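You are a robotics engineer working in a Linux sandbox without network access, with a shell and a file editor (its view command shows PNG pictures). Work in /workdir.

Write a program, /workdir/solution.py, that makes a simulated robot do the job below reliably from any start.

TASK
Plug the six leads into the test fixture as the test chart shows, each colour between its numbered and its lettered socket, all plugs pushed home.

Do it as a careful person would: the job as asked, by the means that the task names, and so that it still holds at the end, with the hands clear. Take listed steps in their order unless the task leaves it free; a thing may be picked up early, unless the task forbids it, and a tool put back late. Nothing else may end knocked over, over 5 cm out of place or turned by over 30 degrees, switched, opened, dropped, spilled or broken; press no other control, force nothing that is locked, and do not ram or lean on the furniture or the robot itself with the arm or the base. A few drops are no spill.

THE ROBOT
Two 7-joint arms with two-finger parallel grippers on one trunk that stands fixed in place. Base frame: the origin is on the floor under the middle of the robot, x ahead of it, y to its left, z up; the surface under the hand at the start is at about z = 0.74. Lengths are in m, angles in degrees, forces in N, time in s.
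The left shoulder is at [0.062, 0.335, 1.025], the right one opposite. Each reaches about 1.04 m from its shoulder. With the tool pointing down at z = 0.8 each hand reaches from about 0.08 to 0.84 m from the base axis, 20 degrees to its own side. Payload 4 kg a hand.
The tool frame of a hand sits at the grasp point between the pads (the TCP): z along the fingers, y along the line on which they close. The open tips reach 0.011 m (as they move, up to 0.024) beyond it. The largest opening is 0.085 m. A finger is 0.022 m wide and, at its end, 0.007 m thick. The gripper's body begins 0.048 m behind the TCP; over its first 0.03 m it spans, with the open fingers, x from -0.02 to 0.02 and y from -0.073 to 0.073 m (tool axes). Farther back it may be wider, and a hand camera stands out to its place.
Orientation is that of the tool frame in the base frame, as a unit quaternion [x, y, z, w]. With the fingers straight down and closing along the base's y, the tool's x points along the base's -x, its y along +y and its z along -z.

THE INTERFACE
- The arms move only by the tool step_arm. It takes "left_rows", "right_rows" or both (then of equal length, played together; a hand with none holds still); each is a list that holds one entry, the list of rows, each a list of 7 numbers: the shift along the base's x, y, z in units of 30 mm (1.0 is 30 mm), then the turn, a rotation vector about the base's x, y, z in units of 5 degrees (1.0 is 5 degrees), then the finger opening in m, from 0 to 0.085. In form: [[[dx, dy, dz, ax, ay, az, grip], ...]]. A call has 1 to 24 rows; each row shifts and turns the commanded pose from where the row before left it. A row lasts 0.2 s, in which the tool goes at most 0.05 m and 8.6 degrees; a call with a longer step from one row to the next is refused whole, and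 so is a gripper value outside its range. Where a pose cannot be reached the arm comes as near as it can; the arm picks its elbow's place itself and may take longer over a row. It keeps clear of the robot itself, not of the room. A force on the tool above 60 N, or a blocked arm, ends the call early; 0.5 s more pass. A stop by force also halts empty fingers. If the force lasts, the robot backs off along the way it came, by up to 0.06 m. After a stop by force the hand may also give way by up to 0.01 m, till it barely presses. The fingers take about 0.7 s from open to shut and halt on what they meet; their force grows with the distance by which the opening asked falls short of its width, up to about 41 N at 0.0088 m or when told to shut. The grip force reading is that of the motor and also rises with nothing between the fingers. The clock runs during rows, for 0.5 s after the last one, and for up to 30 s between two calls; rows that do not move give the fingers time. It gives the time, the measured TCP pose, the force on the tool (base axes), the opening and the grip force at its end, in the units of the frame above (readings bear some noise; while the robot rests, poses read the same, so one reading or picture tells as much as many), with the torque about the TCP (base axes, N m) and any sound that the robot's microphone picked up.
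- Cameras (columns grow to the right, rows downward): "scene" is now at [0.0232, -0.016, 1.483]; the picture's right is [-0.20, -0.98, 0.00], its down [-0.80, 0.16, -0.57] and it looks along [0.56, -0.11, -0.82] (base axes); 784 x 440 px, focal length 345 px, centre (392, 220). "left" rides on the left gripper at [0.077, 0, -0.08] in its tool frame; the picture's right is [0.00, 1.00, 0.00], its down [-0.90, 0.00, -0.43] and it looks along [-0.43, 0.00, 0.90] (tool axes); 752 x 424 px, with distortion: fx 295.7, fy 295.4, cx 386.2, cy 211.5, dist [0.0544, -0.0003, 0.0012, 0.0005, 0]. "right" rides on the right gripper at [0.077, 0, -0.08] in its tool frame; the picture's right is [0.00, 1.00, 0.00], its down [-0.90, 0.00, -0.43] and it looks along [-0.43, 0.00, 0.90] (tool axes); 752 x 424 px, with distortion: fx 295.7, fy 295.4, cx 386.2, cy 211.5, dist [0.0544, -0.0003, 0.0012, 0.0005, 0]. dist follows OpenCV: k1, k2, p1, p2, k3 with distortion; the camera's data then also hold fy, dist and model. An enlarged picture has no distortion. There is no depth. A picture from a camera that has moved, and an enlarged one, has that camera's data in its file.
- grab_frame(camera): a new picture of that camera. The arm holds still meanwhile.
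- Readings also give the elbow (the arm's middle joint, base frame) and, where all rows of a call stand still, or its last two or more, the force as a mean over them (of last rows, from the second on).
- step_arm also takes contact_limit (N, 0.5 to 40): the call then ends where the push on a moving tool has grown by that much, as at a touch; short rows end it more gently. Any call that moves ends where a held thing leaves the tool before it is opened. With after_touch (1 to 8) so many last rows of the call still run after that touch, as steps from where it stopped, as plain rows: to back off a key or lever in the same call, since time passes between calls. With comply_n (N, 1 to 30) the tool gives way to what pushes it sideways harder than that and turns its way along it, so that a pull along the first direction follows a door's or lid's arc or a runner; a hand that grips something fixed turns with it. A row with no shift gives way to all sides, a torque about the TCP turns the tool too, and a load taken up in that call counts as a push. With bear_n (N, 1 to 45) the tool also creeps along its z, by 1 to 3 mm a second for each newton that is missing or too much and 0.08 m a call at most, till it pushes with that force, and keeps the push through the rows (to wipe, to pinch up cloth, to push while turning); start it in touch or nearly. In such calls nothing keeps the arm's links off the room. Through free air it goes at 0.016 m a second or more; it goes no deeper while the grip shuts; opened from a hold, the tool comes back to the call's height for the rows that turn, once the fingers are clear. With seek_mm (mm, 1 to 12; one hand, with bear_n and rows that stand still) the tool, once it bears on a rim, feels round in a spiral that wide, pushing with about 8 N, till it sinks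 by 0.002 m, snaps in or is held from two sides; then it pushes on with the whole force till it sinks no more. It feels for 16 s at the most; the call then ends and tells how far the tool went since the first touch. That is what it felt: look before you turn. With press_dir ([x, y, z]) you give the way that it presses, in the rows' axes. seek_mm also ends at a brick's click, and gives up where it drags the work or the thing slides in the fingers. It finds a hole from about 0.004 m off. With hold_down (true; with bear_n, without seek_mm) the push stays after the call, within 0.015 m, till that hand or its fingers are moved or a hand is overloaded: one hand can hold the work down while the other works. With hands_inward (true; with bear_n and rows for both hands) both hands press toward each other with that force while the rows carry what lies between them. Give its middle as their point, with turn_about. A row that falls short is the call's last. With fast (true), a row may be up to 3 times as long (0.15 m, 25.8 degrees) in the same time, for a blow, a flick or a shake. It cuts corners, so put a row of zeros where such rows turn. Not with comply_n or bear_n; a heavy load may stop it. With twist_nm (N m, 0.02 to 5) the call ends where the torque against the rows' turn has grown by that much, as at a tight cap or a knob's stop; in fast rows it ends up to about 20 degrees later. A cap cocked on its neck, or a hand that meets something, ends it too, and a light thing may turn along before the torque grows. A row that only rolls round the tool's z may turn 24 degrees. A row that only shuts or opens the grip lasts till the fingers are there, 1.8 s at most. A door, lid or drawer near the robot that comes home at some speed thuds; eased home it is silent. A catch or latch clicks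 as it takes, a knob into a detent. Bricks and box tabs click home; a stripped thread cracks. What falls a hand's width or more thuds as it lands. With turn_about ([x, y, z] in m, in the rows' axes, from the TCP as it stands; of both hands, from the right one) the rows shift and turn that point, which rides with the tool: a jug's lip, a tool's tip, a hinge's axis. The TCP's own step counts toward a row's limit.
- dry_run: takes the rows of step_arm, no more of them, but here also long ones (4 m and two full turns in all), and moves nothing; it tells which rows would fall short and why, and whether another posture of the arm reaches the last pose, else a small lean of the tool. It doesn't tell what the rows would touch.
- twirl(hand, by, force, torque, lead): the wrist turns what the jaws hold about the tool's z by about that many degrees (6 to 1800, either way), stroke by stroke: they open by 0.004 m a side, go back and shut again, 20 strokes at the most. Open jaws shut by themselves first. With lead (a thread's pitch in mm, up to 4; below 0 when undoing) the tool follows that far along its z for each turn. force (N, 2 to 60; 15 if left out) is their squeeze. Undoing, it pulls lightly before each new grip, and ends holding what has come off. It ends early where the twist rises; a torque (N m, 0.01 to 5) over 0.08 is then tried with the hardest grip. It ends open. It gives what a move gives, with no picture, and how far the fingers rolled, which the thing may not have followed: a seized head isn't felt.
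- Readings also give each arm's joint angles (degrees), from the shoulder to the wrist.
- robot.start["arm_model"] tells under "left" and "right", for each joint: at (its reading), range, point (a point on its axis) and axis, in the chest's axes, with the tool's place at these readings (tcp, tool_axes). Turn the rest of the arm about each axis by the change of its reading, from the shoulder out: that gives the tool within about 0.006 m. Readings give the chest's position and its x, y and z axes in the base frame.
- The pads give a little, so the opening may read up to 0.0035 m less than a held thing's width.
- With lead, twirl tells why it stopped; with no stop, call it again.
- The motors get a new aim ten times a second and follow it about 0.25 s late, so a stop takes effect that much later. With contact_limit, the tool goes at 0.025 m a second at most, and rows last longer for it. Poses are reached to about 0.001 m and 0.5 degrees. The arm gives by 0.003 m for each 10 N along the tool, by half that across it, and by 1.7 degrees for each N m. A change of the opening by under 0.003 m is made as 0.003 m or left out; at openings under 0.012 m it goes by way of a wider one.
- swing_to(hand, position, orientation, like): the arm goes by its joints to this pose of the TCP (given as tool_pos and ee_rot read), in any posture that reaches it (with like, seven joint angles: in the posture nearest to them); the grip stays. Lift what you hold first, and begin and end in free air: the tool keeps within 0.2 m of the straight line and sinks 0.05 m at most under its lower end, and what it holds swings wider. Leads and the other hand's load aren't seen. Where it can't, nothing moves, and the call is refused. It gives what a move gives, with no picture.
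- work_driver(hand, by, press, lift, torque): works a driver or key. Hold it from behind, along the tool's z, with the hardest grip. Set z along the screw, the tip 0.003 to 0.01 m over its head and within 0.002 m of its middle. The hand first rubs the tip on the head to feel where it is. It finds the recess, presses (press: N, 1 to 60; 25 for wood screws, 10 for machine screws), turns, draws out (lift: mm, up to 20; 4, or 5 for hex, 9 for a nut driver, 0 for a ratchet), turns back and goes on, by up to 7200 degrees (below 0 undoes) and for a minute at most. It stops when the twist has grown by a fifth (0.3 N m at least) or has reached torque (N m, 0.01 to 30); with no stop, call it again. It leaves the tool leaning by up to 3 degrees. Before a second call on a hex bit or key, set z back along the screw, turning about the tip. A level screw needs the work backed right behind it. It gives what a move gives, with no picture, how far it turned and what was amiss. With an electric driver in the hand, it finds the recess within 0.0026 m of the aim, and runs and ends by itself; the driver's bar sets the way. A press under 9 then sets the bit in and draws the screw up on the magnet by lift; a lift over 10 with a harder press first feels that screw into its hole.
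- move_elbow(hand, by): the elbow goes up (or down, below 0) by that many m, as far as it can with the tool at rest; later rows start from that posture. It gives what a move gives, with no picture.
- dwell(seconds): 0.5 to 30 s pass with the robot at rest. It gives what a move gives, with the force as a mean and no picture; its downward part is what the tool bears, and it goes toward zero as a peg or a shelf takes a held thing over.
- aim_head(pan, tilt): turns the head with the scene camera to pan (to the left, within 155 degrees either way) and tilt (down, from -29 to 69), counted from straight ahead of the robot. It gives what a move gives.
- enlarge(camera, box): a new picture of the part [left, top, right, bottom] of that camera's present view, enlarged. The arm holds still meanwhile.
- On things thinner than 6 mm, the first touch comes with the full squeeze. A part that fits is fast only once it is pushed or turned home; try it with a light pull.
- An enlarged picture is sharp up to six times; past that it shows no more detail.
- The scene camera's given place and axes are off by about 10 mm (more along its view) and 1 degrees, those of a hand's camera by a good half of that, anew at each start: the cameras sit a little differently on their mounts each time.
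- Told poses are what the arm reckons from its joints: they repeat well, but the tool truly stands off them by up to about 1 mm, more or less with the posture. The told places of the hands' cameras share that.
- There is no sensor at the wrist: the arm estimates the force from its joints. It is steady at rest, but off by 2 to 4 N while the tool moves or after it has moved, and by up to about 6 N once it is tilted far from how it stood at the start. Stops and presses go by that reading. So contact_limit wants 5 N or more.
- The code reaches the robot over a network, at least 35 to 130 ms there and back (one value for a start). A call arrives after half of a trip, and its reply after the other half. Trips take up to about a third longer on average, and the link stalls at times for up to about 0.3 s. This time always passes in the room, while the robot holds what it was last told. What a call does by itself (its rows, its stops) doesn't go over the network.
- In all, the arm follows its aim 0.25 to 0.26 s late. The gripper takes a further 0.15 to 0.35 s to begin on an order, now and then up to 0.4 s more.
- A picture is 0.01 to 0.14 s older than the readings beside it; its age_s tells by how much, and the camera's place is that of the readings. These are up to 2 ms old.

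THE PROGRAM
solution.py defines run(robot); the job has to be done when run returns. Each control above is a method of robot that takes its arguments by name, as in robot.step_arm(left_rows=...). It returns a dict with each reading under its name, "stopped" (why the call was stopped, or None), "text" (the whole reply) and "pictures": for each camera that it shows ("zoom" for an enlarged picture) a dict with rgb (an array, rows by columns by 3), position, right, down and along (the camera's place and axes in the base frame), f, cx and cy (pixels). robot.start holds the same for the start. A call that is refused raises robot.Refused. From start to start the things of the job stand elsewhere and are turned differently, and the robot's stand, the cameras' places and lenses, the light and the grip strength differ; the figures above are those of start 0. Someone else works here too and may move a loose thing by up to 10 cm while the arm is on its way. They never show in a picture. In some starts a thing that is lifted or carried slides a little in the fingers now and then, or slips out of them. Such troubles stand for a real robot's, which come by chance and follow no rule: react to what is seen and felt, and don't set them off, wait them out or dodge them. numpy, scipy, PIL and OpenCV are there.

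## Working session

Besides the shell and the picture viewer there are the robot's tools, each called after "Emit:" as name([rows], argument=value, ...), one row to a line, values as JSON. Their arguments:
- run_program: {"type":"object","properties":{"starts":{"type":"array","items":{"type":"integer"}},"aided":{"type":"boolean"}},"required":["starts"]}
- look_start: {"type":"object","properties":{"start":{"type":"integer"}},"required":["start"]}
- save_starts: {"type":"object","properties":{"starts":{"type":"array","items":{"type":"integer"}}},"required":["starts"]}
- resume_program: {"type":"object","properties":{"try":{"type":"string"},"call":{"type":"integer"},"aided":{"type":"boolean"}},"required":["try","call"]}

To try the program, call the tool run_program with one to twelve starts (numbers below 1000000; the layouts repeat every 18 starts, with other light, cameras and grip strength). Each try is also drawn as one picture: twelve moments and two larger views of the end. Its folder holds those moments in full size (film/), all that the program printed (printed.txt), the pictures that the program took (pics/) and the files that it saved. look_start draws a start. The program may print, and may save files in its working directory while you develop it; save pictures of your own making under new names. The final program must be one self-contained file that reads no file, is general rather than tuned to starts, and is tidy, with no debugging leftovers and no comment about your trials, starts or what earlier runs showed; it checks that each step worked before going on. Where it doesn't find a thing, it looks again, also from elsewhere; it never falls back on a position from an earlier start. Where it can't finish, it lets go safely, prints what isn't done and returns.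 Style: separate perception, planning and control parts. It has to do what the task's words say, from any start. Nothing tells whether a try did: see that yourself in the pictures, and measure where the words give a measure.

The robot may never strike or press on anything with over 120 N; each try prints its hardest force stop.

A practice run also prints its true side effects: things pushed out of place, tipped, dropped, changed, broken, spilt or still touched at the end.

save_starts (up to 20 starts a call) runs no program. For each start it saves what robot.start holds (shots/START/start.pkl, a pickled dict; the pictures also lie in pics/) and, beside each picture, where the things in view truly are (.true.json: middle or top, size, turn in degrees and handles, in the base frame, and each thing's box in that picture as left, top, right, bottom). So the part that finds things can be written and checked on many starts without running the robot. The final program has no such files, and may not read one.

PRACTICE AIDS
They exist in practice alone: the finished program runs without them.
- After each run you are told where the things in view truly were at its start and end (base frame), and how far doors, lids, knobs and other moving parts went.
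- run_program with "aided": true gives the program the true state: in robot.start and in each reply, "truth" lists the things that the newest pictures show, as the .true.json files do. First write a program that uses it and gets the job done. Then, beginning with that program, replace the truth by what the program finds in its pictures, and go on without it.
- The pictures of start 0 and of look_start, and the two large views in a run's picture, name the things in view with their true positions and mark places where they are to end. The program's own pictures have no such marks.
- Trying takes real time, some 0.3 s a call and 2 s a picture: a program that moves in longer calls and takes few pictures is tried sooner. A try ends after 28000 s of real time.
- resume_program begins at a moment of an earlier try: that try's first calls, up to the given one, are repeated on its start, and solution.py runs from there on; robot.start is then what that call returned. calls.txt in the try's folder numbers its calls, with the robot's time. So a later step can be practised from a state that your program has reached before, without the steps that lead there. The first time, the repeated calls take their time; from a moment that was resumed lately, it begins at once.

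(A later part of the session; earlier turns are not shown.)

View /workdir/dev/m1.png

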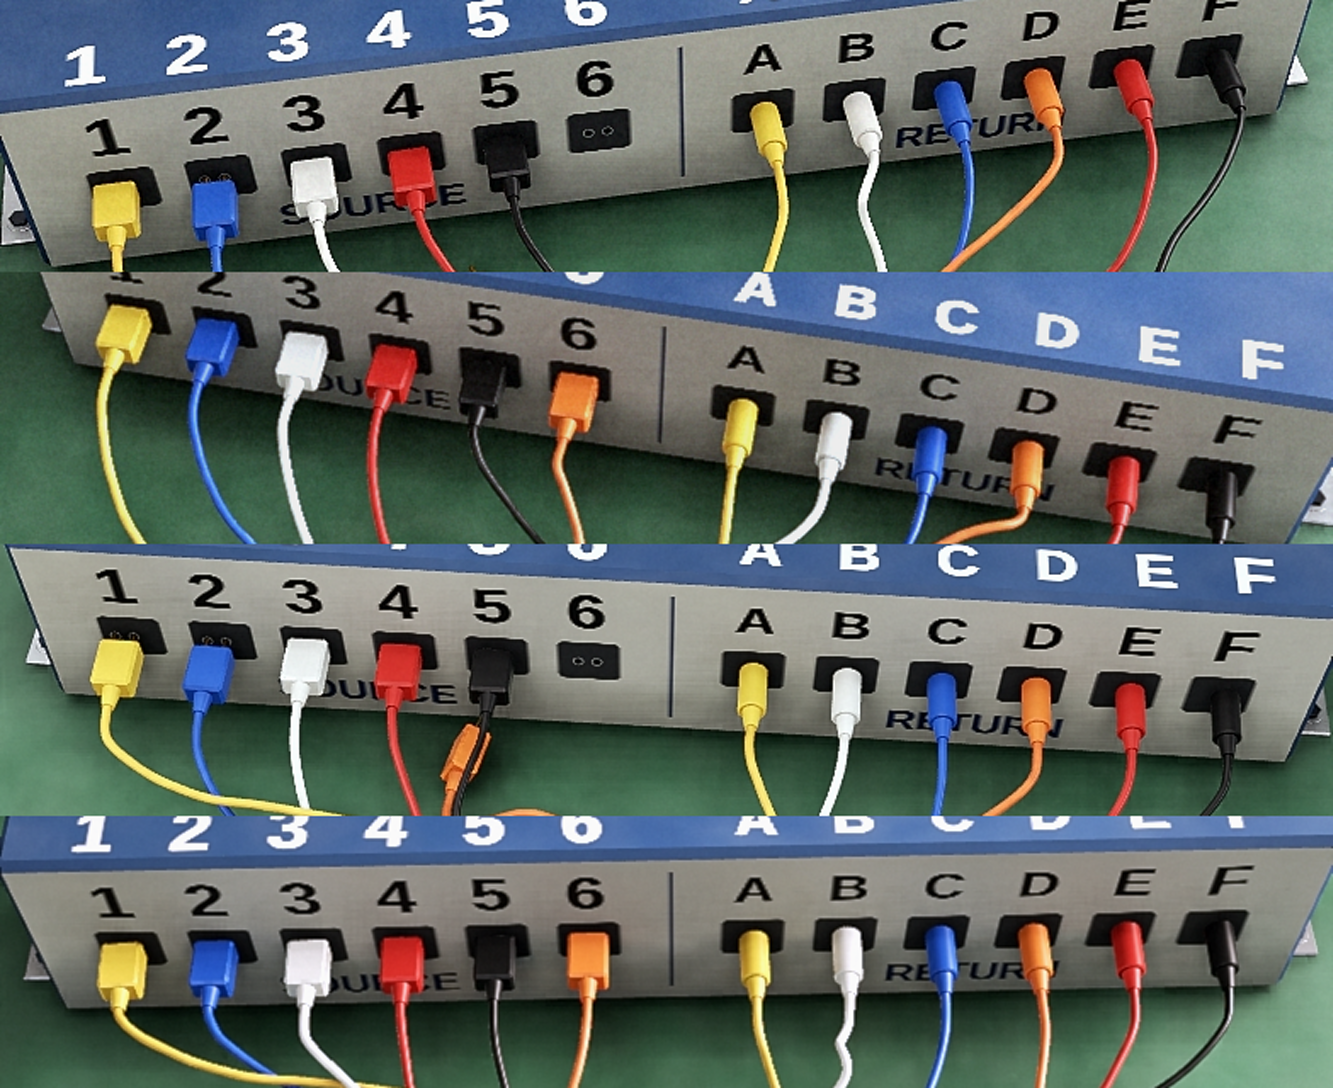

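```bash
cd /workdir; ls; ls src dev runs; wc -l src/*; cat src/10_model.py src/20_camera.py
```

```text
dev
pics
runs
shots
solution.py
src
start0
dev:
a.png
b.png
base.py
build.sh
cal0.py
cal1.py
collect.py
faces.pkl
hook.py
hook2.py
ins.py
load.py
look.py
m1.png
m2.png
m3.png
mont.py
old.py
r8.pkl
surv0.py
t_chart.py
t_clut.py
t_fit.py
t_fix.py
t_hue.py
t_spot.py
v1.py
v2.py
v3.py
v4.py
v5.py
v6.py
v7.py
x0.npy

runs:
002_start0
003_start0
004_start0
005_start0
007_start11
007_start13
007_start14
007_start16
007_start3
007_start4
008_start0
008_start13
008_start3
008_start4

src:
10_model.py
20_camera.py
30_chart.py
40_leads.py
45_bench.py
50_plan.py
55_grasp.py
60_control.py
70_job.py
  140 src/10_model.py
  202 src/20_camera.py
  106 src/30_chart.py
  179 src/40_leads.py
   90 src/45_bench.py
   81 src/50_plan.py
  164 src/55_grasp.py
  159 src/60_control.py
  273 src/70_job.py
 1394 total
"""Plug the six test leads into the fixture as the test chart shows.

The parts, in order: the sizes of things, perception, planning, control, and the job itself.
Lengths are in m and angles in degrees; points are in the robot's base frame unless said otherwise.
"""
from collections import Counter
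from contextlib import suppress
from dataclasses import dataclass, replace
from itertools import product

import cv2
import numpy as np
from scipy import ndimage
from scipy.optimize import least_squares, linear_sum_assignment
from scipy.spatial.transform import Rotation

# ======================================================================================
# Sizes and shapes
# ======================================================================================

COLOURS = ("red", "orange", "yellow", "blue", "white", "black")
TWO_PIN, BARREL = KINDS = ("two-pin", "barrel")
HANDS = ("left", "right")
SIDE = {"left": 1, "right": -1}
UP = np.array([0.0, 0.0, 1.0])

# The fixture's frame: origin amid the row of sockets, x into the face, y to the left.
NUMBERS, LETTERS = "123456", "ABCDEF"
SOCKET_Y = dict(zip(NUMBERS + LETTERS, np.r_[0.265 - 0.045 * np.arange(6), -0.040 - 0.045 * np.arange(6)]))
PATCHES = np.array([[0.0, 0.9875 * y, -0.0005] for y in SOCKET_Y.values()])  # printed round the sockets
PATCH_SIZE = (0.0296, 0.0254)
PANEL_TINT = np.array([1.0, 1.01, 0.945])
SOCKET_HEIGHT = 0.05
FIXTURE_HALF_WIDTH, FIXTURE_DEPTH, FIXTURE_HEIGHT = 0.31, 0.11, 0.115
ROUGH_BENCH_Z = 0.74

# A plug's frame: origin amid its body, x toward the pins.
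BODY_HALF_LENGTH, BODY_HALF_HEIGHT = 0.013, 0.0065
BODY_WIDTH = {TWO_PIN: 0.0194, BARREL: 0.013}
PIN_LENGTH = {TWO_PIN: 0.0105, BARREL: 0.0085}
SLEEVE_END = -0.023
CORD_RADIUS, CORD_LENGTH = 0.002, 0.55
SEATED_X = -0.011  # a seated plug's origin, in the fixture's frame

FINGER_TIP = 0.024  # beyond the TCP, at the narrow openings used here
FINGER_HALF_WIDTH, FINGER_THICKNESS = 0.011, 0.007
WIDE_OPEN = 0.085


def axes(yaw=0.0, pitch=0.0, roll=0.0):
    """The axes of a thing that heads `yaw` to the left, with its nose raised by `pitch`."""
    return Rotation.from_euler("ZYX", [yaw, -pitch, roll], degrees=True).as_matrix()


def wrap(angle):
    return (angle + 180.0) % 360.0 - 180.0


def bearing(vector):
    return np.degrees(np.arctan2(vector[1], vector[0]))


@dataclass(frozen=True, eq=False)
class Frame:
    """A place with a heading. For a hand: the middle of its finger tips, which point along -z."""
    origin: np.ndarray
    yaw: float = 0.0
    pitch: float = 0.0
    roll: float = 0.0

    @classmethod
    def of(cls, origin, matrix, near_yaw=0.0):
        yaw, nose_down, roll = Rotation.from_matrix(matrix).as_euler("ZYX", degrees=True)
        return cls(np.asarray(origin, float), near_yaw + wrap(yaw - near_yaw), -nose_down, roll)

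    @property
    def axes(self):
        return axes(self.yaw, self.pitch, self.roll)

    @property
    def angles(self):
        return np.array([self.yaw, self.pitch, self.roll])

    def outer(self, points):
        return self.origin + np.asarray(points, float) @ self.axes.T

    def inner(self, points):
        return (np.asarray(points, float) - self.origin) @ self.axes

    def carry(self, other):
        """The frame `other`, given in this one, as seen from outside."""
        return Frame.of(self.outer(other.origin), self.axes @ other.axes, self.yaw + other.yaw)

    def relate(self, other):
        """The frame `other` as seen from this one."""
        return Frame.of(self.inner(other.origin), self.axes.T @ other.axes)

    def shifted(self, by):
        return replace(self, origin=self.origin + by)


def round_part(*rings, y=0.0):
    """Corner points of a turned part along x, from its (x, radius) rings."""
    turn = np.linspace(0, 2 * np.pi, 24, endpoint=False)
    return np.vstack([np.c_[np.full(24, x), y + r * np.cos(turn), r * np.sin(turn)] for x, r in rings])


def box_part(xs, ys, zs):
    return np.array(list(product(xs, ys, zs)), float)


def bevelled_body():
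    half = np.array([BODY_HALF_LENGTH, BODY_WIDTH[TWO_PIN] / 2, BODY_HALF_HEIGHT])
    insets = [(0, 0.0017, 0.0012), (0.0012, 0, 0.0017), (0.0012, 0.0017, 0)]
    return np.vstack([box_part(*np.outer(half - inset, (-1, 1))) for inset in insets])


BODY = {TWO_PIN: bevelled_body(),
        BARREL: round_part((-0.013, 0.0057), (-0.012, 0.0065), (0.012, 0.0065), (0.013, 0.0057))}
PINS = {TWO_PIN: [round_part((0.013, 0.0014), (0.0235, 0.0014), y=y) for y in (-0.0045, 0.0045)],
        BARREL: [round_part((0.013, 0.0026), (0.0215, 0.0024))]}
SLEEVE = round_part((-0.013, 0.0044), (SLEEVE_END, 0.003))
CORD_STUB = round_part((SLEEVE_END, CORD_RADIUS), (-0.036, CORD_RADIUS))


@dataclass(frozen=True, eq=False)
class Plug:
    colour: str
    kind: str
    frame: Frame
    quality: float = 1.0

    @property
    def name(self):
        return self.colour, self.kind


class Setback(Exception):
    """A step did not work out; the text tells what was seen or felt."""


# ======================================================================================
# Perception: pictures
# ======================================================================================

class View:
    """A picture with its camera, corrected for how the camera really sits on its mount."""

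    def __init__(self, picture, mount=np.zeros(6), balance=np.ones(3)):
        told = Rotation.from_matrix(np.array([picture[k] for k in ("right", "down", "along")]).T)
        self.picture, self.balance = picture, balance
        self.centre = picture["position"] + told.apply(mount[:3])
        self.axes = (told * Rotation.from_rotvec(mount[3:])).as_matrix()
        self.focal = np.array([picture["f"], picture.get("fy", picture["f"])])
        self.middle = np.array([picture["cx"], picture["cy"]]) - 0.5
        self.size = np.array(picture["rgb"].shape[1::-1])

    @property
    def rgb(self):
        return np.float32(np.minimum(self.picture["rgb"] * self.balance, 255 * self.balance.min()))

    def project(self, points):
        local = (np.asarray(points, float) - self.centre) @ self.axes
        x, y = (local[..., i] / np.maximum(local[..., 2], 1e-3) for i in (0, 1))
        if "dist" in self.picture:
            k1, k2, p1, p2, k3 = self.picture["dist"]
            r2 = np.minimum(x * x + y * y, 4.0)
            gain = 1 + r2 * (k1 + r2 * (k2 + r2 * k3))
            x, y = (x * gain + 2 * p1 * x * y + p2 * (r2 + 2 * x * x),
                    y * gain + 2 * p2 * x * y + p1 * (r2 + 2 * y * y))
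        return np.stack([x, y], -1) * self.focal + self.middle

    def shows(self, pixels):
        return np.all((pixels >= 0) & (pixels <= self.size - 1), axis=-1)

    def scale_at(self, point):
        """Pixels per m."""
        return self.focal[0] / np.linalg.norm(point - self.centre)

    def cast(self, points, z):
        """Where the lines of sight through these points meet the level z."""
        sight = np.asarray(points) - self.centre
        return self.centre + sight * (z - self.centre[2]) / np.minimum(sight[..., 2:], -1e-3)

    def ground(self, z):
        """What each pixel of an enlarged picture shows of the level z."""
        columns, rows = np.meshgrid(*map(np.arange, self.size))
        slopes = (np.dstack([columns, rows]) - self.middle) / self.focal
        return self.cast(self.centre + self.axes[:, 2] + slopes @ self.axes[:, :2].T, z)


class Sheet:
    """A grid on a frame's xy plane, drawn with x upward and y to the left."""

    def __init__(self, frame, x_range, y_range, step):
        self.frame, self.step = frame, step
        self.corner = np.array([y_range[1], x_range[1]])
        self.shape = tuple(int(round((high - low) / step)) + 1 for low, high in (x_range, y_range))

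    @classmethod
    def square(cls, frame, half, step):
        return cls(frame, (-half, half), (-half, half), step)

    def point(self, cells):
        """The place of (column, row)."""
        y, x = np.moveaxis(self.corner - np.asarray(cells) * self.step, -1, 0)
        return self.frame.outer(np.stack([x, y, np.zeros_like(x)], -1))

    def cell(self, points):
        return (self.corner - self.frame.inner(points)[..., 1::-1]) / self.step

    def points(self):
        return self.point(np.stack(np.meshgrid(np.arange(self.shape[1]), np.arange(self.shape[0])), -1))

    def paint(self, view):
        """The view's picture laid onto the grid, and which cells it covers."""
        pixels = view.project(self.points())
        return look_up(view.rgb, pixels), view.shows(pixels)


def look_up(image, pixels):
    """The image's values at a two-dimensional array of (column, row)."""
    return cv2.remap(image, pixels.astype(np.float32), None, cv2.INTER_LINEAR, borderMode=cv2.BORDER_REPLICATE)


def ramp(value, zero, one):
    return np.clip((value - zero) / (one - zero), 0.0, 1.0)


def blobs(mask):
    """(left, top, width, height, area, column, row) of each connected part of a mask."""
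    _, _, stats, middles = cv2.connectedComponentsWithStats(mask.astype(np.uint8))
    return np.c_[stats, middles][1:]


def fill_hulls(shape, outlines):
    """A mask of the convex hulls round several sets of (column, row)."""
    mask = np.zeros(shape, np.uint8)
    for cells in outlines:
        hull = cv2.convexHull(np.round(np.clip(cells, -4000, 4000) * 16).astype(np.int32))
        cv2.fillConvexPoly(mask, hull, 1, shift=4)
    return mask


def grow(mask, cells):
    return cv2.dilate(mask.astype(np.uint8), cv2.getStructuringElement(cv2.MORPH_ELLIPSE, (2 * cells + 1,) * 2))


# ======================================================================================
# Perception: the fixture, and the cameras' mounts
# ======================================================================================

def bench_frame(fixture, height=0.0):
    return fixture.shifted((height - SOCKET_HEIGHT) * UP)


def find_fixture(view):
    """The fixture's frame to a few cm, from its long blue top; None if that is not in view."""
    sheet = Sheet(Frame((ROUGH_BENCH_Z + FIXTURE_HEIGHT) * UP), (0.3, 1.15), (-0.85, 0.85), 0.005)
    rgb, seen = sheet.paint(view)
    blue = (ramp((rgb[..., 2] - rgb[..., :2].max(-1)) / (rgb[..., 2] + 10), 0.05, 0.2) * seen).astype(np.float32)
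    corners = box_part((-FIXTURE_DEPTH / 2, FIXTURE_DEPTH / 2), (-FIXTURE_HALF_WIDTH, FIXTURE_HALF_WIDTH), (0,))
    stencil = Sheet(Frame(np.zeros(3)), (-0.3, 0.3), (-0.36, 0.36), sheet.step)
    best_score, best = 0.4, None
    for yaw in np.arange(-30.0, 30.5, 1.0):
        top = fill_hulls(stencil.shape, [stencil.cell(corners @ axes(yaw).T)])
        score = cv2.filter2D(blue, -1, (2.0 * top - grow(top, 5)) / top.sum(), borderType=cv2.BORDER_CONSTANT)
        _, peak, _, cell = cv2.minMaxLoc(score)
        if peak > best_score:
            middle = Frame(sheet.point(cell), yaw)
            best_score = peak
            best = Frame(middle.outer([-FIXTURE_DEPTH / 2, 0, SOCKET_HEIGHT - FIXTURE_HEIGHT]), yaw)
    return best


def face_sheet(fixture, heights, step):
    """A grid on the fixture's face, upright."""
    return Sheet(replace(fixture, pitch=90.0), heights, (-0.35, 0.35), step)


def find_patches(view, fixture):
    """{index: pixel} of the dark patches round the sockets, given roughly where the fixture is."""
    sheet = face_sheet(fixture, (-0.06, 0.06), 0.0005)
    rgb, seen = sheet.paint(view)
    grey = cv2.GaussianBlur(rgb.mean(-1), (0, 0), 1.0)
    panel = cv2.morphologyEx(grey, cv2.MORPH_CLOSE, np.ones((1, 101)))
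    dark = ndimage.binary_fill_holes(grey < 0.6 * panel)
    dark = cv2.morphologyEx(dark.astype(np.uint8), cv2.MORPH_OPEN, np.ones((13, 13)))
    cells = []
    for left, top, width, height, area, column, row in blobs(dark):
        sized = np.all(np.abs(np.array([width, height]) * sheet.step / PATCH_SIZE - 1) < 0.22)
        whole = seen[max(int(top) - 3, 0):int(top + height) + 3, max(int(left) - 3, 0):int(left + width) + 3].all()
        if sized and whole and area > 0.85 * width * height:
            cells.append((column, row))
    if len(cells) < 4:
        return {}
    points = sheet.point(cells)
    _, ys, zs = fixture.inner(points).T
    scale, shift = (a.ravel() for a in np.meshgrid(np.arange(0.84, 1.16, 0.005), np.arange(-0.05, 0.05, 0.001)))
    gaps = np.abs((ys.mean() + np.outer(scale, ys - ys.mean()) + shift[:, None])[..., None] - PATCHES[:, 1])
    cost = (np.minimum(gaps.min(-1) / 0.006, 1) ** 2).sum(-1) + (shift / 0.05) ** 2 + ((scale - 1) / 0.2) ** 2
    gaps = gaps[cost.argmin()]
    fitting = (gaps.min(-1) < 0.006) & (np.abs(zs - np.median(zs)) < 0.012)
    return dict(zip(gaps.argmin(-1)[fitting], view.project(points[fitting])))


def calibrate(pictures, fixture, doubt):
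    """The mount of the camera that took these pictures, and the fixture's frame as it sees it.

    `doubt` is how far `fixture` may be off in x, y, z and yaw. Also gives the error left, in pixels.
    """
    spread = np.r_[[0.007] * 3, [0.012] * 3, doubt]

    def unpack(state):
        change = state * spread
        return change[:6], Frame(fixture.origin + change[6:9], fixture.yaw + change[9])

    def errors(state):
        mount, frame = unpack(state)
        return np.concatenate([(View(picture, mount).project(frame.outer(PATCHES[list(found)]))
                                - list(found.values())).ravel() for picture, found in sightings])

    state = np.zeros(10)
    for count in (1, len(pictures), len(pictures)):
        mount, frame = unpack(state)
        depths = (0.0, 0.025, -0.025) if count == 1 else (0.0,)
        sightings = [(picture, max((find_patches(View(picture, mount), frame.shifted(depth * frame.axes[:, 0]))
                                    for depth in depths), key=len)) for picture in pictures[:count]]
        sightings = [(picture, found) for picture, found in sightings if len(found) >= 4]
        if sightings:
            state = least_squares(lambda s: np.r_[errors(s), s], state, loss="soft_l1").x
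    if len(sightings) < 0.6 * len(pictures):
        return (*unpack(state), np.inf)
    return (*unpack(state), np.percentile(np.abs(errors(state)), 85))


def colour_balance(view, fixture):
    """Gains for red, green and blue that give the fixture's face its own warm grey."""
    sheet = Sheet(replace(fixture, pitch=90.0), (0.02, 0.05), (-0.02, 0.02), 0.001)
    panel = np.median(sheet.paint(view)[0].reshape(-1, 3), axis=0) / PANEL_TINT
    return panel.mean() / panel
```

```bash
cd /workdir; cat src/30_chart.py src/40_leads.py src/45_bench.py
```

```text
# ======================================================================================
# Perception: colours and the chart
# ======================================================================================

HUES = {"red": (-25, 12), "orange": (12, 38), "yellow": (38, 72), "blue": (200, 250)}


def vivid_shares(rgb):
    """How surely each pixel is red, orange, yellow and blue."""
    hue, saturation, value = cv2.split(cv2.cvtColor(rgb, cv2.COLOR_RGB2HSV))
    hue -= 8 * ramp(value, 130, 230) * ramp(hue, 12, 38)  # overexposed orange tends to yellow
    vivid = ramp(saturation, 0.22, 0.36) * ramp(saturation * value, 14, 26)
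    return np.stack([vivid * ramp(np.abs(wrap(hue - (low + high) / 2)) - (high - low) / 2, 2, -2)
                     for low, high in HUES.values()], -1)


def chart_bars(rgb):
    """The left and right ends of the chart's coloured bars, as pixels."""
    paper = ndimage.maximum_filter(rgb.min(-1), (21, 1)) > 0.6 * np.percentile(rgb.min(-1), 90)
    bars = []
    for share in np.moveaxis(vivid_shares(rgb), -1, 0):
        count, labels = cv2.connectedComponents(cv2.morphologyEx((share > 0.5).astype(np.uint8), cv2.MORPH_OPEN,
                                                                 np.ones((2, 9))))
        found = []
        for label in range(1, count):
            pixels = np.argwhere(labels == label)[:, ::-1]
            spreads, ways = np.linalg.eigh(np.cov(pixels.T))
            half = np.sqrt(3 * spreads[1]) * ways[:, 1] * np.sign(ways[0, 1])
            if half[0] > 40 and spreads[1] > 100 * spreads[0] and paper[labels == label].mean() > 0.9:
                found.append((half[0], [pixels.mean(0) - half, pixels.mean(0) + half]))
        if found:
            bars.append(max(found, key=lambda bar: bar[0])[1])
    return np.array(bars, np.float32)


def glyph_pattern(ink):
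    left, top, width, height = cv2.boundingRect(ink)
    pattern = cv2.resize(ink[top:top + height, left:left + width].astype(np.float32), (16, 24),
                         interpolation=cv2.INTER_AREA)
    pattern = cv2.GaussianBlur(pattern, (0, 0), 1.0).ravel()
    pattern -= pattern.mean()
    return pattern / (np.linalg.norm(pattern) + 1e-9)


GLYPHS = {  # bold, narrow type
    "1": "...## ..### ##### ..### ..### ..### ..### ..### ..###",
    "2": ".###. ##.## ##.## ...## ..### .###. ###.. ##... #####",
    "3": ".###. ##.## ##.## ...## ..##. ...## ##.## ##.## .###.",
    "4": "..##. ..##. .###. .###. #.##. #.##. ##### ..##. ..##.",
    "5": "##### ##... ##... ##### ##.## ...## ##.## ##.## .###.",
    "6": ".###. ##.## ##... ####. ##### ##.## ##.## ##.## .###.",
    "A": ".###. .###. .###. .#.#. .#.#. ##.## ##### ##.## ##.##",
    "B": "####. ##### ##.## ##### ####. ##.## ##.## ##### ####.",
    "C": ".###. ##.## ##.## ##.## ##... ##... ##.## ##.## .###.",
    "D": "####. ##### ##.## ##.## ##.## ##.## ##.## ##### ####.",
    "E": "##### ##### ##... ##... ##### ##... ##... ##### #####",
    "F": "##### ##### ##... ##### ##### ##... ##... ##... ##...",
}


def read_glyphs(inks, alphabet):
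    """The characters of an alphabet, each used once, in the order of these inked shapes."""
    shapes = [np.array([[dot == "#" for dot in row] for row in GLYPHS[c].split()], np.uint8) for c in alphabet]
    known = np.array([glyph_pattern(np.kron(shape, np.ones((8, 8), np.uint8))) for shape in shapes])
    seen = np.array([glyph_pattern(ink) for ink in inks])
    rows, columns = linear_sum_assignment(seen @ known.T, maximize=True)
    if (seen @ known.T)[rows, columns].min() < 0.4:
        raise Setback("the chart's characters are unclear")
    return [alphabet[column] for column in columns]


def read_chart(view):
    """{(colour, kind): socket} from a picture of the chart."""
    rgb = view.rgb
    bars = chart_bars(rgb)
    lengths = [np.linalg.norm(right - left) for left, right in bars]
    bars = sorted((bar for bar, length in zip(bars, lengths) if abs(length / np.median(lengths) - 1) < 0.15),
                  key=lambda bar: bar[0, 1])
    if len(bars) < 3:
        raise Setback("the chart's bars are not in view")
    drop = 300 * np.linalg.norm(bars[-1].mean(0) - bars[0].mean(0)) / np.median(lengths)
    corners = np.float32([(x, 300 + y) for y in (-drop / 2, drop / 2) for x in (100, 400)])
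    flat = cv2.warpPerspective(rgb, cv2.getPerspectiveTransform(np.vstack([bars[0], bars[-1]]), corners), (500, 600))
    paper = np.percentile(flat[250:350, 100:400].mean(-1), 75)
    ink = cv2.morphologyEx((flat.max(-1) < 0.5 * paper).astype(np.uint8), cv2.MORPH_OPEN, np.ones((3, 3)))
    sides = []
    for middle, alphabet in ((65, NUMBERS), (435, LETTERS)):
        boxes = sorted((top, left, width, height) for left, top, width, height, area, column, _ in blobs(ink).astype(int)
                       if abs(column - middle) < 14 and 28 < height < 52 and 0.2 < width / height < 0.8
                       and area > 0.45 * width * height)
        if len(boxes) < 6:
            raise Setback("the chart does not show six rows")
        boxes = min((boxes[i:i + 6] for i in range(len(boxes) - 5)), key=lambda six: np.diff(six, axis=0)[:, 0].std())
        signs = read_glyphs([ink[top:top + height, left:left + width] for top, left, width, height in boxes], alphabet)
        sides.append((signs, [top + height / 2 for top, _, _, height in boxes]))
    (numbers, left_rows), (letters, right_rows) = sides
    bar_rgb = np.float32([[np.median(flat[row - 2:row + 3, 150:350], axis=(0, 1))
                           for row in np.mean([left_rows, right_rows], axis=0).astype(int)]])
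    vivid, light = vivid_shares(bar_rgb)[0], ramp(bar_rgb[0].mean(-1) / paper, 0.3, 0.7)
    shares = np.c_[vivid, (1 - vivid.max(-1))[:, None] * np.c_[light, 1 - light]]
    if sorted(shares.argmax(-1)) != list(range(6)):
        raise Setback("the chart's colours are unclear")
    return {(COLOURS[colour], kind): socket for colour, *sockets in zip(shares.argmax(-1), numbers, letters)
            for kind, socket in zip(KINDS, sockets)}



# ======================================================================================
# Perception: the leads
# ======================================================================================

MAT = len(COLOURS)  # the share of the bench's green mat follows those of the colours


def colour_shares(rgb):
    """How surely each pixel has each lead's colour, and how surely it is the mat."""
    vivid = vivid_shares(rgb)
    plain = 1 - vivid.sum(-1).clip(0, 1)
    red, green, blue = np.moveaxis(cv2.GaussianBlur(rgb, (0, 0), 0.7), -1, 0)
    excess, light = green - 0.6 * red - 0.4 * blue, rgb.mean(-1)
    greenness = excess / (green + 5)
    surely_mat = (plain > 0.9) & (greenness > 0.06) & (light > 20)
    mat = (ramp(greenness / local_level(greenness, surely_mat, 50), 0.38, 0.62)
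           * ramp((excess + 2) / (ndimage.maximum_filter(excess * surely_mat, 5) + 2), 0.35, 0.6))
    bright = ramp(light / local_level(light, surely_mat, 75), 0.95, 1.25)
    return np.float32(np.dstack([vivid, plain[..., None] * np.dstack([(1 - mat) * bright, (1 - mat) * (1 - bright), mat])]))


def local_level(value, mask, percentile):
    """A percentile of the masked values round each pixel."""
    size = tuple(np.array(value.shape[::-1]) // 16 + 1)
    weight, total = (cv2.resize(np.float32(a), size, interpolation=cv2.INTER_AREA) for a in (mask, value * mask))
    if weight.max() <= 0.5:
        return np.full_like(value, max(value.mean(), 0.25))
    nearest = ndimage.distance_transform_edt(weight <= 0.5, return_distances=False, return_indices=True)
    level = ndimage.percentile_filter((total / np.maximum(weight, 0.5))[tuple(nearest)], percentile, 11)
    return cv2.resize(level, value.shape[::-1])


class Sight:
    """An enlarged view sorted into colours; the fixture and what lies off the mat are left blank."""

    def __init__(self, view, fixture, mat_edge=-np.inf):
        self.view = view
        self.shares = colour_shares(view.rgb)
        bench = bench_frame(fixture)
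        x, y, _ = np.moveaxis(bench.inner(view.ground(bench.origin[2])), -1, 0)
        self.blank = (x < mat_edge) | (x > np.where(np.abs(y) < FIXTURE_HALF_WIDTH + 0.02, -0.003, 0.03))
        self.shares[self.blank, COLOURS.index("white"):] = 0

    def at(self, points):
        pixels = self.view.project(points)
        return look_up(self.shares, pixels) * self.view.shows(pixels)[..., None]


def plug_parts(kind):
    return [BODY[kind], SLEEVE, CORD_STUB]


def silhouette(plug, shape, to_cells, slack):
    """Weights for the inside of a plug's coloured parts and for a band round them; `slack` is 1 mm in cells."""
    def draw(parts):
        return fill_hulls(shape, [to_cells(plug.frame.outer(part)) for part in parts])

    whole = draw(plug_parts(plug.kind))
    band = grow(whole, 4 * slack) > grow(whole | draw(PINS[plug.kind]), slack)
    return np.float32(1 - grow(1 - whole, slack)), 1.5 * np.float32(band)


def spot_plugs(sight, sheet, colour):
    """The plugs of one colour that may lie on a sheet, each with how well its shape matches."""
    def evidence(grid):
        shares = sight.at(grid.points())
        own = shares[..., COLOURS.index(colour)]
        return own, own - 1.5 * shares[..., MAT]

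    bulk = cv2.GaussianBlur(evidence(sheet)[1], (0, 0), 0.003 / sheet.step)
    plugs = []
    for _ in range(6):
        _, peak, _, cell = cv2.minMaxLoc(bulk)
        if peak < 0.2:
            break
        cv2.circle(bulk, cell, int(0.014 / sheet.step), -1, cv2.FILLED)
        spot = Frame(sheet.point(cell))
        stencil, window, shifts = (Sheet.square(spot, half, 0.001) for half in (0.044, 0.058, 0.014))
        own, gain = evidence(window)

        def match(kind, yaw):
            inside, band = silhouette(Plug(colour, kind, Frame(spot.origin, yaw)), stencil.shape,
                                      lambda points: stencil.cell(sight.view.cast(points, spot.origin[2])), 1)
            score = cv2.matchTemplate(gain, inside, cv2.TM_CCORR) - cv2.matchTemplate(own, band, cv2.TM_CCORR)
            _, best, _, shift = cv2.minMaxLoc(score / inside.sum())
            return Plug(colour, kind, Frame(shifts.point(shift), yaw), best)

        plugs += [max((match(kind, yaw) for yaw in np.arange(-180.0, 180.0, 7.5)), key=lambda plug: plug.quality)
                  for kind in KINDS]
    return plugs


def best_ends(plugs, kinds):
    """The most convincing choice of at most one plug of each kind, no two in the same place."""
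    def worth(choice):
        if len(choice) == 2 and np.linalg.norm(choice[0].frame.origin - choice[1].frame.origin) < 0.014:
            return -1.0
        return sum((plug.quality - 0.15) * BODY_WIDTH[plug.kind] for plug in choice)

    options = [[None] + [plug for plug in plugs if plug.kind == kind] for kind in kinds]
    return max(([plug for plug in choice if plug] for choice in product(*options)), key=worth)


def outline(view, plug):
    """Points of a plug that lie on its outline in a view, and the outline's outward normals there."""
    parts = plug_parts(plug.kind) + PINS[plug.kind]
    pixels = [view.project(plug.frame.outer(part)) for part in parts]
    points, normals = [], []
    for index in (0, 1):
        order = cv2.convexHull(np.float32(pixels[index]), returnPoints=False).ravel()
        order = np.r_[order, order[0]]
        sides = np.diff(pixels[index][order], axis=0)
        lengths = np.linalg.norm(sides, axis=1)
        place = np.interp(np.arange(0, lengths.sum() - 1, 3.0), np.r_[0, lengths.cumsum()], np.arange(len(order)))
        side, share = place.astype(int), place[:, None] % 1
        on_rim = parts[index][order[side]] * (1 - share) + parts[index][order[side + 1]] * share
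        others = grow(fill_hulls(view.size[::-1], pixels[:index] + pixels[index + 1:]), 2)
        free = look_up(others, view.project(plug.frame.outer(on_rim))[None])[0] == 0
        points.append(on_rim[free])
        normals.append((sides[:, ::-1] * (1, -1) / lengths[:, None])[side][free])
    return np.vstack(points), np.vstack(normals)


def find_edges(sight, plug, search):
    """Where, near a plug's outline, its colour gives way to the mat: (plug points, normals, pixels)."""
    points, normals = outline(sight.view, plug)
    pixels = sight.view.project(plug.frame.outer(points))
    span = search * sight.view.scale_at(plug.frame.origin)
    offsets = np.arange(-span - 6, span + 3, 0.5)
    probes = pixels[:, None] + offsets[:, None] * normals[:, None]
    shares = look_up(sight.shares, probes)
    rise = ndimage.correlate1d(shares[..., MAT], np.r_[-np.arange(1, 5), 0, np.arange(4, 0, -1)] / 10, mode="nearest")
    behind = ndimage.correlate1d(shares[..., COLOURS.index(plug.colour)], np.r_[np.ones(12), np.zeros(13)] / 12)
    strength = rise * ramp(behind, 0.1, 0.3) * sight.view.shows(probes) * (np.abs(offsets) <= span)
    best = (strength - 0.2 * np.abs(offsets) / span).argmax(-1)
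    found = strength[np.arange(len(best)), best] > 0.45
    return points[found], normals[found], (pixels + offsets[best, None] * normals)[found]


def fit_plug(sights, plug, doubt):
    """The plug moved so that its outline fits all sights; `doubt` is how far off its place and angles may be."""
    def moved(state):
        change = state[:6] * doubt
        return replace(plug, frame=Frame(plug.frame.outer(change[:3]), *(plug.frame.angles + change[3:])))

    def errors(state):
        frame = moved(state).frame
        gaps = [((pixels - sight.view.project(frame.outer(points))) * normals).sum(-1) - state[6]
                for sight, (points, normals, pixels) in zip(sights, edges)]
        gaps = np.concatenate(gaps)
        return np.r_[0.3 * np.sign(gaps) * np.sqrt(4 * np.log1p(gaps ** 2 / 4)), state]

    state = np.zeros(7)  # the last is how many pixels the colour bleeds past the outline
    for search in (0.006, 0.004, 0.0025, 0.0015, 0.001):
        edges = [find_edges(sight, moved(state), search) for sight in sights]
        state = least_squares(errors, state, max_nfev=15).x
    plug = moved(state)
    return replace(plug, quality=min(shape_match(sight, plug) for sight in sights))


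def shape_match(sight, plug):
    """Near 1 where a plug's colour fills its silhouette and no more."""
    slack = round(0.001 * sight.view.scale_at(plug.frame.origin))
    inside, band = silhouette(plug, sight.blank.shape, sight.view.project, slack)
    own = sight.shares[..., COLOURS.index(plug.colour)]
    return ((inside * (own - 1.5 * sight.shares[..., MAT])).sum() - (band * own).sum()) / max(inside.sum(), 1)


def settled(plug, bench_z):
    """A measured plug, taken to lie flat on the bench as far as it does not clearly lie otherwise."""
    frame = plug.frame
    pitch = frame.pitch * ramp(abs(frame.pitch), 2, 4)
    roll = frame.roll * ramp(abs(frame.roll), 5, 9) * (plug.kind == TWO_PIN)
    lowest = (BODY[plug.kind] @ axes(0, pitch, roll)[2]).min()
    gap = frame.origin[2] + lowest - bench_z
    z = bench_z - lowest + gap * ramp(gap, 0.0015, 0.003)
    return replace(plug, frame=Frame(np.r_[frame.origin[:2], z], frame.yaw, pitch, roll))


# ======================================================================================
# Perception: what lies round the plugs
# ======================================================================================

CORD_CONE = round_part((SLEEVE_END, 0.004), (-0.065, 0.014))  # where a plug's own cord runs at first


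def thick_part(mask, cells):
    return cv2.morphologyEx(np.uint8(mask), cv2.MORPH_OPEN, cv2.getStructuringElement(cv2.MORPH_ELLIPSE, (cells, cells)))


def find_clutter(sights, plug, bench_z):
    """The top of whatever lies near a plug, a point for each square mm, as far as the sights agree on it."""
    sheet = Sheet.square(Frame(np.r_[plug.frame.origin[:2], bench_z]), 0.09, 0.001)
    points = sheet.points()
    beliefs = []  # of each pixel: 0 for the mat, 1 for a thing, between them where it can't be told
    for sight in sights:
        def draw(*parts):
            return fill_hulls(sight.blank.shape, [sight.view.project(plug.frame.outer(part)) for part in parts])

        own = draw(BODY[plug.kind], SLEEVE, *PINS[plug.kind])
        own |= draw(CORD_CONE) & grow(sight.shares[..., COLOURS.index(plug.colour)] > 0.5, 2)
        beliefs.append(np.float32(np.where(sight.blank | grow(own, 3), 0.5, sight.shares[..., MAT] < 0.5)))

    def filled(height):
        pixels = [sight.view.project(points + height * UP) for sight in sights]
        votes = np.array([np.where(sight.view.shows(at), look_up(belief, at), 0.5)
                          for sight, belief, at in zip(sights, beliefs, pixels)])
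        return thick_part((votes.min(0) > 0.25) & (votes.mean(0) > 0.74), 3)

    low = filled(CORD_RADIUS)
    flat_cords = grow(low > grow(thick_part(low, 11), 2), 1)
    for sight, belief in zip(sights, beliefs):
        belief[look_up(flat_cords, sheet.cell(sight.view.ground(bench_z + CORD_RADIUS))) > 0] *= 0.5
    top = 2 * CORD_RADIUS * low
    for height in np.arange(0.006, 0.062, 0.003):
        top[filled(height) > 0] = height + CORD_RADIUS
    return (points + top[..., None] * UP)[top > 0]


def find_mat_edge(sight, fixture):
    """How far toward the robot the mat reaches, as an x of the fixture's frame."""
    sheet = Sheet(bench_frame(fixture), (-0.6, -0.15), (-0.4, 0.4), 0.002)
    seen = sight.view.shows(sight.view.project(sheet.points()))
    bare = sight.at(sheet.points())[..., MAT].sum(1) <= 0.4 * seen.sum(1)
    return -0.146 - sheet.step * np.r_[bare, True].argmax()


class Layout:
    """Where the wanted plugs lie on the bench, and where there is room."""

    def __init__(self, sights, fixture, mat_edge, wanted):
        self.sheet = Sheet(bench_frame(fixture, BODY_HALF_HEIGHT), (mat_edge - 0.03, 0.03), (-0.56, 0.56), 0.001)
        shares = np.max([sight.at(self.sheet.points()) for sight in sights], axis=0)
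        self.taken, self.blank = shares[..., MAT] < 0.6, shares.sum(-1) < 0.3
        self.colours = cv2.GaussianBlur(shares, (0, 0), 1.6)[..., :MAT].argmax(-1)
        self.plugs = {}
        for colour in {colour for colour, _ in wanted}:
            spotted = [plug for sight in sights for plug in spot_plugs(sight, self.sheet, colour)]
            for plug in best_ends(spotted, [kind for kind in KINDS if (colour, kind) in wanted]):
                self.plugs[plug.name] = plug

    def lead(self, colour):
        return self.taken & ~self.blank & (self.colours == COLOURS.index(colour))

    def room_for(self, colour, frames):
        """For each frame, how far from other things a plug of this colour would lie there."""
        others = thick_part(self.taken > grow(self.lead(colour), 2), 2)
        room = np.float32(ndimage.distance_transform_edt(1 - others) * self.sheet.step)
        spine = box_part((-0.014, -0.006, 0.0), (0,), (0,))
        return look_up(room, self.sheet.cell([frame.outer(spine) for frame in frames])).min(-1)

    def times_crossed(self, colour):
        """How often other leads seem to lie over this one."""
        off_mat = self.blank & (self.sheet.frame.inner(self.sheet.points())[..., 0] < -0.1)
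        pieces, _ = ndimage.label(grow(self.lead(colour), 1) | off_mat)
        return max(int((np.bincount(pieces[self.lead(colour)]) > 120).sum()) - 1, 0)


def shows_plug(view, fixture, colour, socket):
    """Whether a plug of this colour sticks out of a socket."""
    top = Sheet(fixture.carry(Frame(np.array([SEATED_X, SOCKET_Y[socket], BODY_HALF_HEIGHT]))),
                (-0.012, 0.008), (-0.003, 0.003), 0.001)
    rgb = top.paint(view)[0]
    if colour in HUES:
        return vivid_shares(rgb)[..., COLOURS.index(colour)].mean() > 0.3
    panel = np.median(face_sheet(fixture, (-0.04, 0.05), 0.004).paint(view)[0])
    return (rgb.mean(-1) > 0.7 * panel).mean() > 0.75 if colour == "white" else (rgb.mean(-1) < 0.7 * panel).mean() > 0.6
```

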